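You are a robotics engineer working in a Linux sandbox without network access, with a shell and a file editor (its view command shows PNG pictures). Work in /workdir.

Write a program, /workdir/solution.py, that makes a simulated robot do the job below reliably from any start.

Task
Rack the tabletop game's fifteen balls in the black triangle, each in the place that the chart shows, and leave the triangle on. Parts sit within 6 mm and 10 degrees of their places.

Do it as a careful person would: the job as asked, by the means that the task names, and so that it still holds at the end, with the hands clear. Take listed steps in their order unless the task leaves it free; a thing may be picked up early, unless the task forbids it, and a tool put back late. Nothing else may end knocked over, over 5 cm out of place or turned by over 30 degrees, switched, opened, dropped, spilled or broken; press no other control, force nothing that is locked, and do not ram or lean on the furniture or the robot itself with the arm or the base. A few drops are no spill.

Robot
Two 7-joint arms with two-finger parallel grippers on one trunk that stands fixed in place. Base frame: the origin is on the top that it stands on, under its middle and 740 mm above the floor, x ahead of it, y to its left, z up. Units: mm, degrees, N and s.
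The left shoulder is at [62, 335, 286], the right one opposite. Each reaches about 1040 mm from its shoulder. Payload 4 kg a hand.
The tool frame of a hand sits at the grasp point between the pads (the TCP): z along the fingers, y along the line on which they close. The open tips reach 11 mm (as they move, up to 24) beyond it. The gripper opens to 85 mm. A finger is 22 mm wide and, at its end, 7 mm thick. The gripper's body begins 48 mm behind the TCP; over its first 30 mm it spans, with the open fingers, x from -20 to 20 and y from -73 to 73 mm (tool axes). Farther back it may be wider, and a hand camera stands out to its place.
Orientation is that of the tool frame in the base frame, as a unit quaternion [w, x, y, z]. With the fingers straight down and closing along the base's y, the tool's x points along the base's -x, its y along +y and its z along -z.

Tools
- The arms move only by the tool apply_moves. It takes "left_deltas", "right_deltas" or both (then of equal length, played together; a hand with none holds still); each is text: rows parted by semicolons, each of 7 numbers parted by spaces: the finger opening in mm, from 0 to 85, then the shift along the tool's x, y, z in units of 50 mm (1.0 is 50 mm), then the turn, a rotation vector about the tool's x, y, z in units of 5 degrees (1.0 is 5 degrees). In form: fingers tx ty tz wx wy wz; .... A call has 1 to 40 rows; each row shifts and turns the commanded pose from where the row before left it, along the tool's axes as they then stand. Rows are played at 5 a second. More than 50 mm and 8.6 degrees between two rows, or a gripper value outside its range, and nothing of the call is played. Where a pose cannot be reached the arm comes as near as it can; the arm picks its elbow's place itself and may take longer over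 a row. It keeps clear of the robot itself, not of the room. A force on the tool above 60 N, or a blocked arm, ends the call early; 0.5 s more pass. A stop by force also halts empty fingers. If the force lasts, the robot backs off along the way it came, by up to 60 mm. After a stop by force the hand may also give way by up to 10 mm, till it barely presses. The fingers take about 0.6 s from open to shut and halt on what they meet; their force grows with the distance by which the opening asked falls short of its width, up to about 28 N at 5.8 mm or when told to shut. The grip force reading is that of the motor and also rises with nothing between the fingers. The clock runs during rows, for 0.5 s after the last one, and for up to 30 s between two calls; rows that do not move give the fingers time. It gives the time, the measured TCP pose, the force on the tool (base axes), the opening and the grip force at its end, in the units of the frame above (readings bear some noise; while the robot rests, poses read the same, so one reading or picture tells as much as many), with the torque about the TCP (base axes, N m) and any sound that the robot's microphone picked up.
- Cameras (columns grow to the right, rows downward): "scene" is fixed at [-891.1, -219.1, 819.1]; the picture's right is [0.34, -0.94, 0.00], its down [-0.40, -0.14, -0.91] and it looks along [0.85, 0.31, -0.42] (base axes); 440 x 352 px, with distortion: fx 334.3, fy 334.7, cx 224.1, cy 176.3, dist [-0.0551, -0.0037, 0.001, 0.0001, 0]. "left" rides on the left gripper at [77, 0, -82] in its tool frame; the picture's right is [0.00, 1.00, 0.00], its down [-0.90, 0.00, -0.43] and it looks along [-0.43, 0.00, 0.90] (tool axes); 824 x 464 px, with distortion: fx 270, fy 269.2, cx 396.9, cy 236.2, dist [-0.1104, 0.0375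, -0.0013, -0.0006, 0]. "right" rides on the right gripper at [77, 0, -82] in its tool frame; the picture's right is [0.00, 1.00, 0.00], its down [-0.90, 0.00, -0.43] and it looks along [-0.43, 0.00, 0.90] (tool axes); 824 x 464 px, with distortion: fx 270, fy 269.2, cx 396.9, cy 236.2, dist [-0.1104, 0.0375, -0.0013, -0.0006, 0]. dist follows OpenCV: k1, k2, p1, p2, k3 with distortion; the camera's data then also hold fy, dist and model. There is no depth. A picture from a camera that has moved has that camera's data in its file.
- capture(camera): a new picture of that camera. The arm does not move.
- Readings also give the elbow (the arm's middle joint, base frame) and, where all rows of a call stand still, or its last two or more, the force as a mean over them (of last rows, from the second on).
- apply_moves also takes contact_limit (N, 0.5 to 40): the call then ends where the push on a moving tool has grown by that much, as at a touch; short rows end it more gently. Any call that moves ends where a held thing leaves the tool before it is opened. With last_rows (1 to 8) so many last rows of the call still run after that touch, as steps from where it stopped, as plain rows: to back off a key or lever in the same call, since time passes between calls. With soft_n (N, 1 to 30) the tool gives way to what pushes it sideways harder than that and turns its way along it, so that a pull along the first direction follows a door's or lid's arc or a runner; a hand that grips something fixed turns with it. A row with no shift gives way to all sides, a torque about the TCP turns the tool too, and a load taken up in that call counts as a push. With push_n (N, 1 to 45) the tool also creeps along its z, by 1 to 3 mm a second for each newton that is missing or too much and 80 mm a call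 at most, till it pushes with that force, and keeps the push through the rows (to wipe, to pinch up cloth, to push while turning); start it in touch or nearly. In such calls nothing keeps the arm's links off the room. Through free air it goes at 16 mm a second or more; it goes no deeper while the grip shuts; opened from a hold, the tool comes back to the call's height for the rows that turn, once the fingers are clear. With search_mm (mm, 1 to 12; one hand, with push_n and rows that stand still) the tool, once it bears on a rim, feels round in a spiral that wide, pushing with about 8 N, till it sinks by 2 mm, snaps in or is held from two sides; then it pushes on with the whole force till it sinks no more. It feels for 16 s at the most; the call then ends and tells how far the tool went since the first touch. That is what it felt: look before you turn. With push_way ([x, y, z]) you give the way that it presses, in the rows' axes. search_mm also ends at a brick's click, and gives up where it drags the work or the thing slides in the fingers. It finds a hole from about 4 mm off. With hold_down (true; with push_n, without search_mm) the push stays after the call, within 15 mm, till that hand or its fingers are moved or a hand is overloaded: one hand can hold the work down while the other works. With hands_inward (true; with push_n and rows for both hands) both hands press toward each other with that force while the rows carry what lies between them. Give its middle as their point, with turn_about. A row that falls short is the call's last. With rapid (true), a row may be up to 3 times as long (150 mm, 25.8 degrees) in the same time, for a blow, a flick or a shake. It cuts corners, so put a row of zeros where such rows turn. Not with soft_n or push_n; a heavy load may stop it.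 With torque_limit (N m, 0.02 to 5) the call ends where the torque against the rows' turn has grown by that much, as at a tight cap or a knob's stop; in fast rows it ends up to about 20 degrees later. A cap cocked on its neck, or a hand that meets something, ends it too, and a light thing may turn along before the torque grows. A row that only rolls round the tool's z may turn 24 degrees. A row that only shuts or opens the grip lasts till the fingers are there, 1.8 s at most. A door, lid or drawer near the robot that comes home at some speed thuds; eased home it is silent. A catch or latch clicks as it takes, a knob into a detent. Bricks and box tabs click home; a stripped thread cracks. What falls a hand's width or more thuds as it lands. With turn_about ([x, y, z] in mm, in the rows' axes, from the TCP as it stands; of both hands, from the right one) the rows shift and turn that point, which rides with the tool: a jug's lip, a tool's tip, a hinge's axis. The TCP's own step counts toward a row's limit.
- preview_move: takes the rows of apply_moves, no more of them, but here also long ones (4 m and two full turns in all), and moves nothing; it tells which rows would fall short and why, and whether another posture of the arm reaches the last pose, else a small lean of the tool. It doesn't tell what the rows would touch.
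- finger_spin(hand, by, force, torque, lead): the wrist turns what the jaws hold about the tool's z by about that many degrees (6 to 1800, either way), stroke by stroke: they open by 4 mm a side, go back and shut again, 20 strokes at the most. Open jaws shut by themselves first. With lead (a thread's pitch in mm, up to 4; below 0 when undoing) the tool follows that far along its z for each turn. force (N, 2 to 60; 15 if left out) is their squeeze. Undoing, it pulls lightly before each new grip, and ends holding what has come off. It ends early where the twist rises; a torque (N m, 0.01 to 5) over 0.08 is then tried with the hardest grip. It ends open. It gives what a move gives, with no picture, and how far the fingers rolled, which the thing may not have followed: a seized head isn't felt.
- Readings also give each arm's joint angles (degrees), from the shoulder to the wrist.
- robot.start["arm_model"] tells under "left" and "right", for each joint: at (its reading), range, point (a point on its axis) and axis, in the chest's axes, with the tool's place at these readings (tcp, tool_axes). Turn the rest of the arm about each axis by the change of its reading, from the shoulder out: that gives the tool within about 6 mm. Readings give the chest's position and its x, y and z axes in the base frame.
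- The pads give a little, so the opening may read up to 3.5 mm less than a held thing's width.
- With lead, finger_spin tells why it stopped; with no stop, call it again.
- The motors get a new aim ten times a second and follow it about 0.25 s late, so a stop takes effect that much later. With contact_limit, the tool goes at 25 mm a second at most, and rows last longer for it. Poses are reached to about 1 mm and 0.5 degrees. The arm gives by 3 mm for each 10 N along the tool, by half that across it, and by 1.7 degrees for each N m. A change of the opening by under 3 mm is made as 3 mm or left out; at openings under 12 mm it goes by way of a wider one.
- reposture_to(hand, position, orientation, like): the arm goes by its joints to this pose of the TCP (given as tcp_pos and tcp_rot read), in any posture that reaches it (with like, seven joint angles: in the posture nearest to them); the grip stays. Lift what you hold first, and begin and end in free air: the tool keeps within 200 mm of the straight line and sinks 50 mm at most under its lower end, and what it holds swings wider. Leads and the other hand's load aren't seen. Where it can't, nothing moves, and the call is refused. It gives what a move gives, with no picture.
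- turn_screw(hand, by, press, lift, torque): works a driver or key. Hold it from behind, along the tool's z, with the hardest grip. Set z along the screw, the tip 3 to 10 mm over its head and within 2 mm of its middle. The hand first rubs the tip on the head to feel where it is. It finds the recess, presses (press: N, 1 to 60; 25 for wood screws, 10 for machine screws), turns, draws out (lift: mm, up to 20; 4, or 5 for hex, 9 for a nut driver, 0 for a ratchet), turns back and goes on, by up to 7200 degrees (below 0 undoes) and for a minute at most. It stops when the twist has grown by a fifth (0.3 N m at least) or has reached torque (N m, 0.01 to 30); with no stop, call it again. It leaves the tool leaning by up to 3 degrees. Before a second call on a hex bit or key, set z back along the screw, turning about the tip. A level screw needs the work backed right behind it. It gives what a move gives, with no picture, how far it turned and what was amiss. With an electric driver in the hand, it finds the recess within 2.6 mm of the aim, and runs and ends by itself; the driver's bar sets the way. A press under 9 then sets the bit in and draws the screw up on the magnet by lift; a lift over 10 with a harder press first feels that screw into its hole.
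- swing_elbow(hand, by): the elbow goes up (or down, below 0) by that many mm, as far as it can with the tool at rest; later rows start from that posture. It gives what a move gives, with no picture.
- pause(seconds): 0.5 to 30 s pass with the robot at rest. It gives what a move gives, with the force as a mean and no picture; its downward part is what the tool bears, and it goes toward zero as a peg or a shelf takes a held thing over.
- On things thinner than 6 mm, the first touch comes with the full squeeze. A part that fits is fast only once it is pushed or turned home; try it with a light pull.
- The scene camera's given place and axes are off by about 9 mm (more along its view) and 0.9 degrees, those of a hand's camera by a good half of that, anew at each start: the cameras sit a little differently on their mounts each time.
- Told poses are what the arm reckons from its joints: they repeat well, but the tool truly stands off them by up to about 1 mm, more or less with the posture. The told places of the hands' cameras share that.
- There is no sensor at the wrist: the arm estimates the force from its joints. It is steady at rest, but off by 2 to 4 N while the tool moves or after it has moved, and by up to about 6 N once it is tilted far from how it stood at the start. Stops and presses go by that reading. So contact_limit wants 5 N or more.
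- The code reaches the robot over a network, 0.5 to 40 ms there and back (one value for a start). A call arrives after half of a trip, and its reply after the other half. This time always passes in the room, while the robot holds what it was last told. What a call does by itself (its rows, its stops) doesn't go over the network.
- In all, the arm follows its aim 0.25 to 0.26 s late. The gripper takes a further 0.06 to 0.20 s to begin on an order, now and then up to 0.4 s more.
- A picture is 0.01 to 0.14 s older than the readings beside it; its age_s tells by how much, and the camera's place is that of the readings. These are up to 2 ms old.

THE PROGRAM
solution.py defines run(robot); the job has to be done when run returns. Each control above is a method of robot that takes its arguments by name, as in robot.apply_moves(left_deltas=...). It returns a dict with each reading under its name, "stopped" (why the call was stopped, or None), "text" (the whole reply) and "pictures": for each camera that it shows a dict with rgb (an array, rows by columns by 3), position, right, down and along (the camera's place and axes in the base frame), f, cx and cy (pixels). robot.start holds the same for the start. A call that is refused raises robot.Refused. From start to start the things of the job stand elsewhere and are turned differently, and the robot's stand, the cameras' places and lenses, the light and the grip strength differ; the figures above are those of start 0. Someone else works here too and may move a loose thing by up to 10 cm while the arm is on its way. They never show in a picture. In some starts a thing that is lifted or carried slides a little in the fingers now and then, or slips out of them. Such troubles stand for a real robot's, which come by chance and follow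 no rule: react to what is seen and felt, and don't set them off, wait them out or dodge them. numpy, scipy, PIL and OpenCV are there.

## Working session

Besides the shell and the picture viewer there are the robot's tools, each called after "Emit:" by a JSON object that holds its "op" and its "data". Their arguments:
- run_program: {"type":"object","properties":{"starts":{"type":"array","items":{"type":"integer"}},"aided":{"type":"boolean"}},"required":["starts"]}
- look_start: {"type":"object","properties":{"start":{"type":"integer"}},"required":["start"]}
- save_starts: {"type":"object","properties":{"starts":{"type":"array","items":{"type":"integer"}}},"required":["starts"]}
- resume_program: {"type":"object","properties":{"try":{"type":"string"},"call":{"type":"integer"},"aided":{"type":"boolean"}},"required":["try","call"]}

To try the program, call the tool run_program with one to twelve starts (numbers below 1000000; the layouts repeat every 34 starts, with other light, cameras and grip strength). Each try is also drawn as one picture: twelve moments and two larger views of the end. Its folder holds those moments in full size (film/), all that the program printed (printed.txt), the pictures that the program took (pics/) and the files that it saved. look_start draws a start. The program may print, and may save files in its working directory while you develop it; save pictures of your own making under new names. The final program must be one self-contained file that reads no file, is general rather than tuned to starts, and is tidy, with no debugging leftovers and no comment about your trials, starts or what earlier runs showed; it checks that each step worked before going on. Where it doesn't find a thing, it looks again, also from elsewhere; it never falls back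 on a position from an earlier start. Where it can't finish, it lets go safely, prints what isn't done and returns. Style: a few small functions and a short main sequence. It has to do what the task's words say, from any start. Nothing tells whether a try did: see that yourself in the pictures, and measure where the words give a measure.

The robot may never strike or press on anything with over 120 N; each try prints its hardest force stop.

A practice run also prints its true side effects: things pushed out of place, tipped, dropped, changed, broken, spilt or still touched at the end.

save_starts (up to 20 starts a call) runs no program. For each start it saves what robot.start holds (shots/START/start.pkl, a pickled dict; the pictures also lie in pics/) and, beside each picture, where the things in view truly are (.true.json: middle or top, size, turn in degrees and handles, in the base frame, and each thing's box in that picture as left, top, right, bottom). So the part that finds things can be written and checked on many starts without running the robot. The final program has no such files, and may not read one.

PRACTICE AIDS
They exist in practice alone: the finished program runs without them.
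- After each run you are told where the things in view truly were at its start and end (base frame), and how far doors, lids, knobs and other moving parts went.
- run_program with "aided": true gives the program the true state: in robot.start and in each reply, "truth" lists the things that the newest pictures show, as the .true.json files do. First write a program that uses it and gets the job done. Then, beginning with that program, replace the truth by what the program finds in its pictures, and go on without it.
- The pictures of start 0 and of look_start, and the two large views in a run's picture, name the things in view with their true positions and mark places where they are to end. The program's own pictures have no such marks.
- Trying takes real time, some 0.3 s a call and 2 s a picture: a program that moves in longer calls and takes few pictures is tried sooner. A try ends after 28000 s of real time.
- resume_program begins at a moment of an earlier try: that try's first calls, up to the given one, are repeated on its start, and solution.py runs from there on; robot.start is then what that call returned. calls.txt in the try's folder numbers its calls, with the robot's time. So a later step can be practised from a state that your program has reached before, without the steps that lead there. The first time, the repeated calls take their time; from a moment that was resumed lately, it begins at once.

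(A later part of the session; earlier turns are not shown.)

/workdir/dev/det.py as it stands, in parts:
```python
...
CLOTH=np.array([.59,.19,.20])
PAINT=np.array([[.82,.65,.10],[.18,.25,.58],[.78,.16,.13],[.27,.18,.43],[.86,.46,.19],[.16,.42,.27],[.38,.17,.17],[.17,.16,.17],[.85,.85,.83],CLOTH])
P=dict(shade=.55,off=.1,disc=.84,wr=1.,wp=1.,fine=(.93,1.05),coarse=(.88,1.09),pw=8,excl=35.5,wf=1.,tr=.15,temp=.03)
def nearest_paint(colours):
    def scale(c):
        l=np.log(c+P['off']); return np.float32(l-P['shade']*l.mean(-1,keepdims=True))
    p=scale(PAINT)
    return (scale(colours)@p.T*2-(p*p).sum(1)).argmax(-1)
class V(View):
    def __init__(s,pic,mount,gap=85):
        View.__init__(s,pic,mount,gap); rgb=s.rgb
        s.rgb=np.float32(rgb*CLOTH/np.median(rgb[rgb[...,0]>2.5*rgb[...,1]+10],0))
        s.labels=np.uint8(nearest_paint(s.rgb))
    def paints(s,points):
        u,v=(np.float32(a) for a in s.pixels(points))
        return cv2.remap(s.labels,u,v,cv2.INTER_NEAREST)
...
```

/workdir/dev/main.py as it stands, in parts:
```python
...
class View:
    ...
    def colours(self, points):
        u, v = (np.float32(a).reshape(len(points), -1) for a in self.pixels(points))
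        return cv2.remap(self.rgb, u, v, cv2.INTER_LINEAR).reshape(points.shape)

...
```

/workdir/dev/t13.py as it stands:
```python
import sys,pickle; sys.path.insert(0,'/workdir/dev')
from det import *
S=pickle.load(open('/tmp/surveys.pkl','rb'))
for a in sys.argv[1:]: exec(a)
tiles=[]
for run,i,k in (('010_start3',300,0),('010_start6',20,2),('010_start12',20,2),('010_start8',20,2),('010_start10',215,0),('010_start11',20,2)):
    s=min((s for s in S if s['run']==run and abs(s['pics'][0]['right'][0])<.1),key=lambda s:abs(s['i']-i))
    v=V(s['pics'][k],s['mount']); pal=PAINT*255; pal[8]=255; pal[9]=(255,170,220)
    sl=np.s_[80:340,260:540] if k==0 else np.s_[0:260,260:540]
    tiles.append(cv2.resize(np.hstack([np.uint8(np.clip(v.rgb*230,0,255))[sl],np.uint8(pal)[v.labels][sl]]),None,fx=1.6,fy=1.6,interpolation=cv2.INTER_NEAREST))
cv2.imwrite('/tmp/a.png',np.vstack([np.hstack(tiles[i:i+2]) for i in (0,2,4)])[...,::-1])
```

View /tmp/a.png

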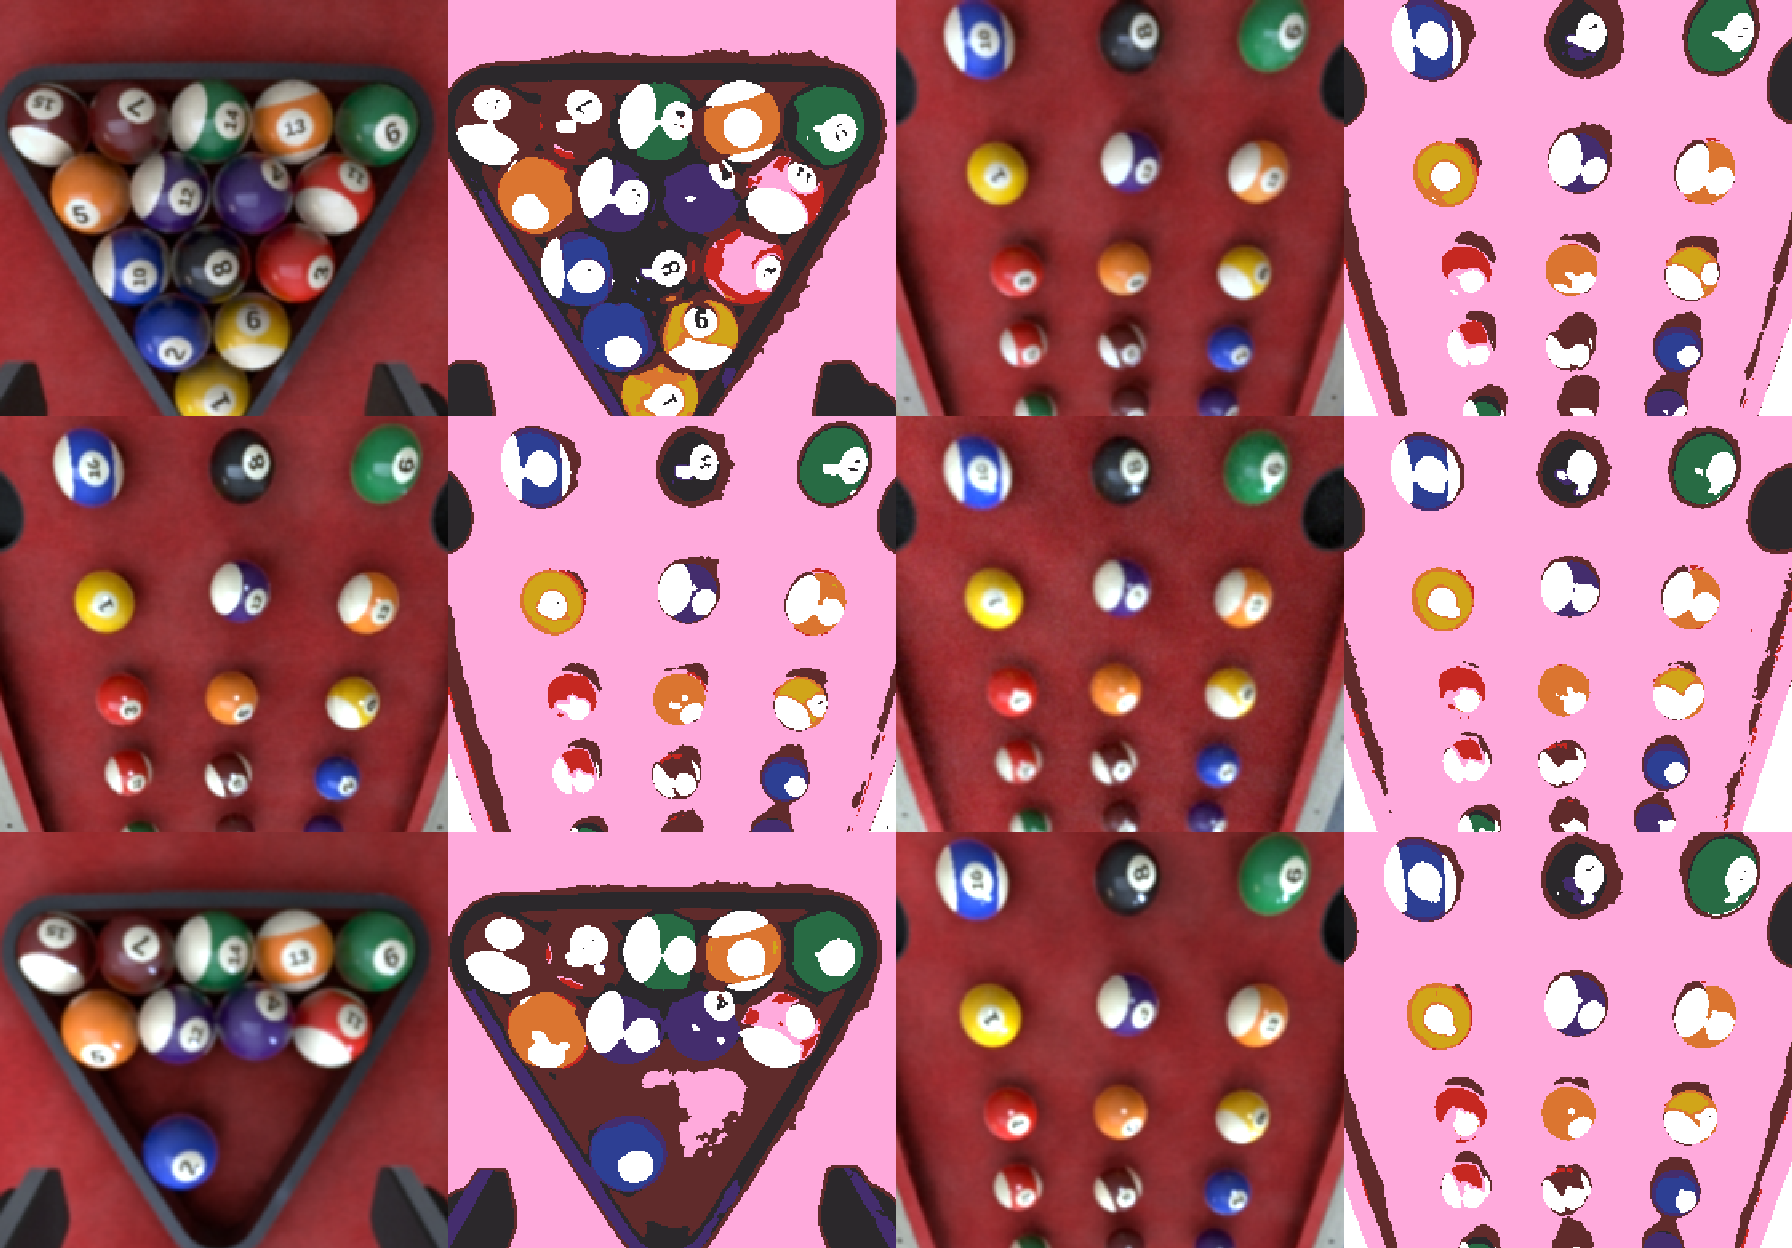

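```bash
cd /workdir; python - <<'EOF'
s=open('dev/det.py').read()
a=s.index('def nearest_paint'); b=s.index('class V(')
s=s[:a]+'''PAINT=np.array([[.88,.72,.12],[.19,.27,.66],[.82,.19,.16],[.28,.19,.47],[.90,.49,.20],[.17,.45,.29],[.40,.18,.18],[.17,.16,.17],[1,1,1],CLOTH])
P.update(grey=.8,shades=(.68,1.),white=.5)
def nearest_paint(colours):
    def scale(c): return np.float32(c-P['grey']*c.mean(-1,keepdims=True))
    p=np.vstack([scale(PAINT*s) for s in P['shades']])
    fit=scale(colours)@p.T*2-(p*p).sum(1); fit[...,8::10]=-9
    lo=colours.min(-1)
    return np.where((lo>P['white'])|((lo>.33)&(lo>.8*colours.max(-1))),8,fit.argmax(-1)%10)
'''+s[b:]
open('dev/det.py','w').write(s)
EOF
python dev/t13.py; python dev/t10.py 3
```

```text
miss 010_start11 268 [(15, array([791., -96.,  69.]))]
time 48.51569628715515 miss 1 wrongpaint 0
rms  [0.94 1.5  1.11 1.   0.53 0.97 1.69 1.67 0.78 0.59 1.81 0.8  0.84 1.38 1.34]
max  [1.94 1.97 1.88 2.34 1.06 1.98 4.15 4.97 1.67 1.13 3.93 1.74 2.39 4.21 2.92]
minq [0.65 0.48 0.36 0.37 0.57 0.63 0.22 0.14 0.56 0.52 0.33 0.43 0.6  0.58 0.35]
white [0.44 0.33 0.32 0.37 0.34 0.31 0.37 0.38 0.48 0.44 0.44 0.47 0.23 0.18 0.38] [0.25 0.21 0.14 0.07 0.14 0.06 0.03 0.18]
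0.44 010_start11 268 [801.0, -92.0] [0.   0.   0.   0.   0.   0.   0.59 0.01 0.32 0.08] 0.51
0.36 010_start6 331 [826.0, -306.0] [0.   0.   0.   0.   0.   0.   0.01 0.99 0.   0.  ] 0.4
0.35 010_start6 180 [825.0, -306.0] [0.   0.   0.   0.   0.   0.   0.01 0.99 0.   0.  ] 0.39
0.06 010_start8 96 [820.0, -20.0] [0. 0. 0. 0. 0. 0. 0. 1. 0. 0.] 0.14
```

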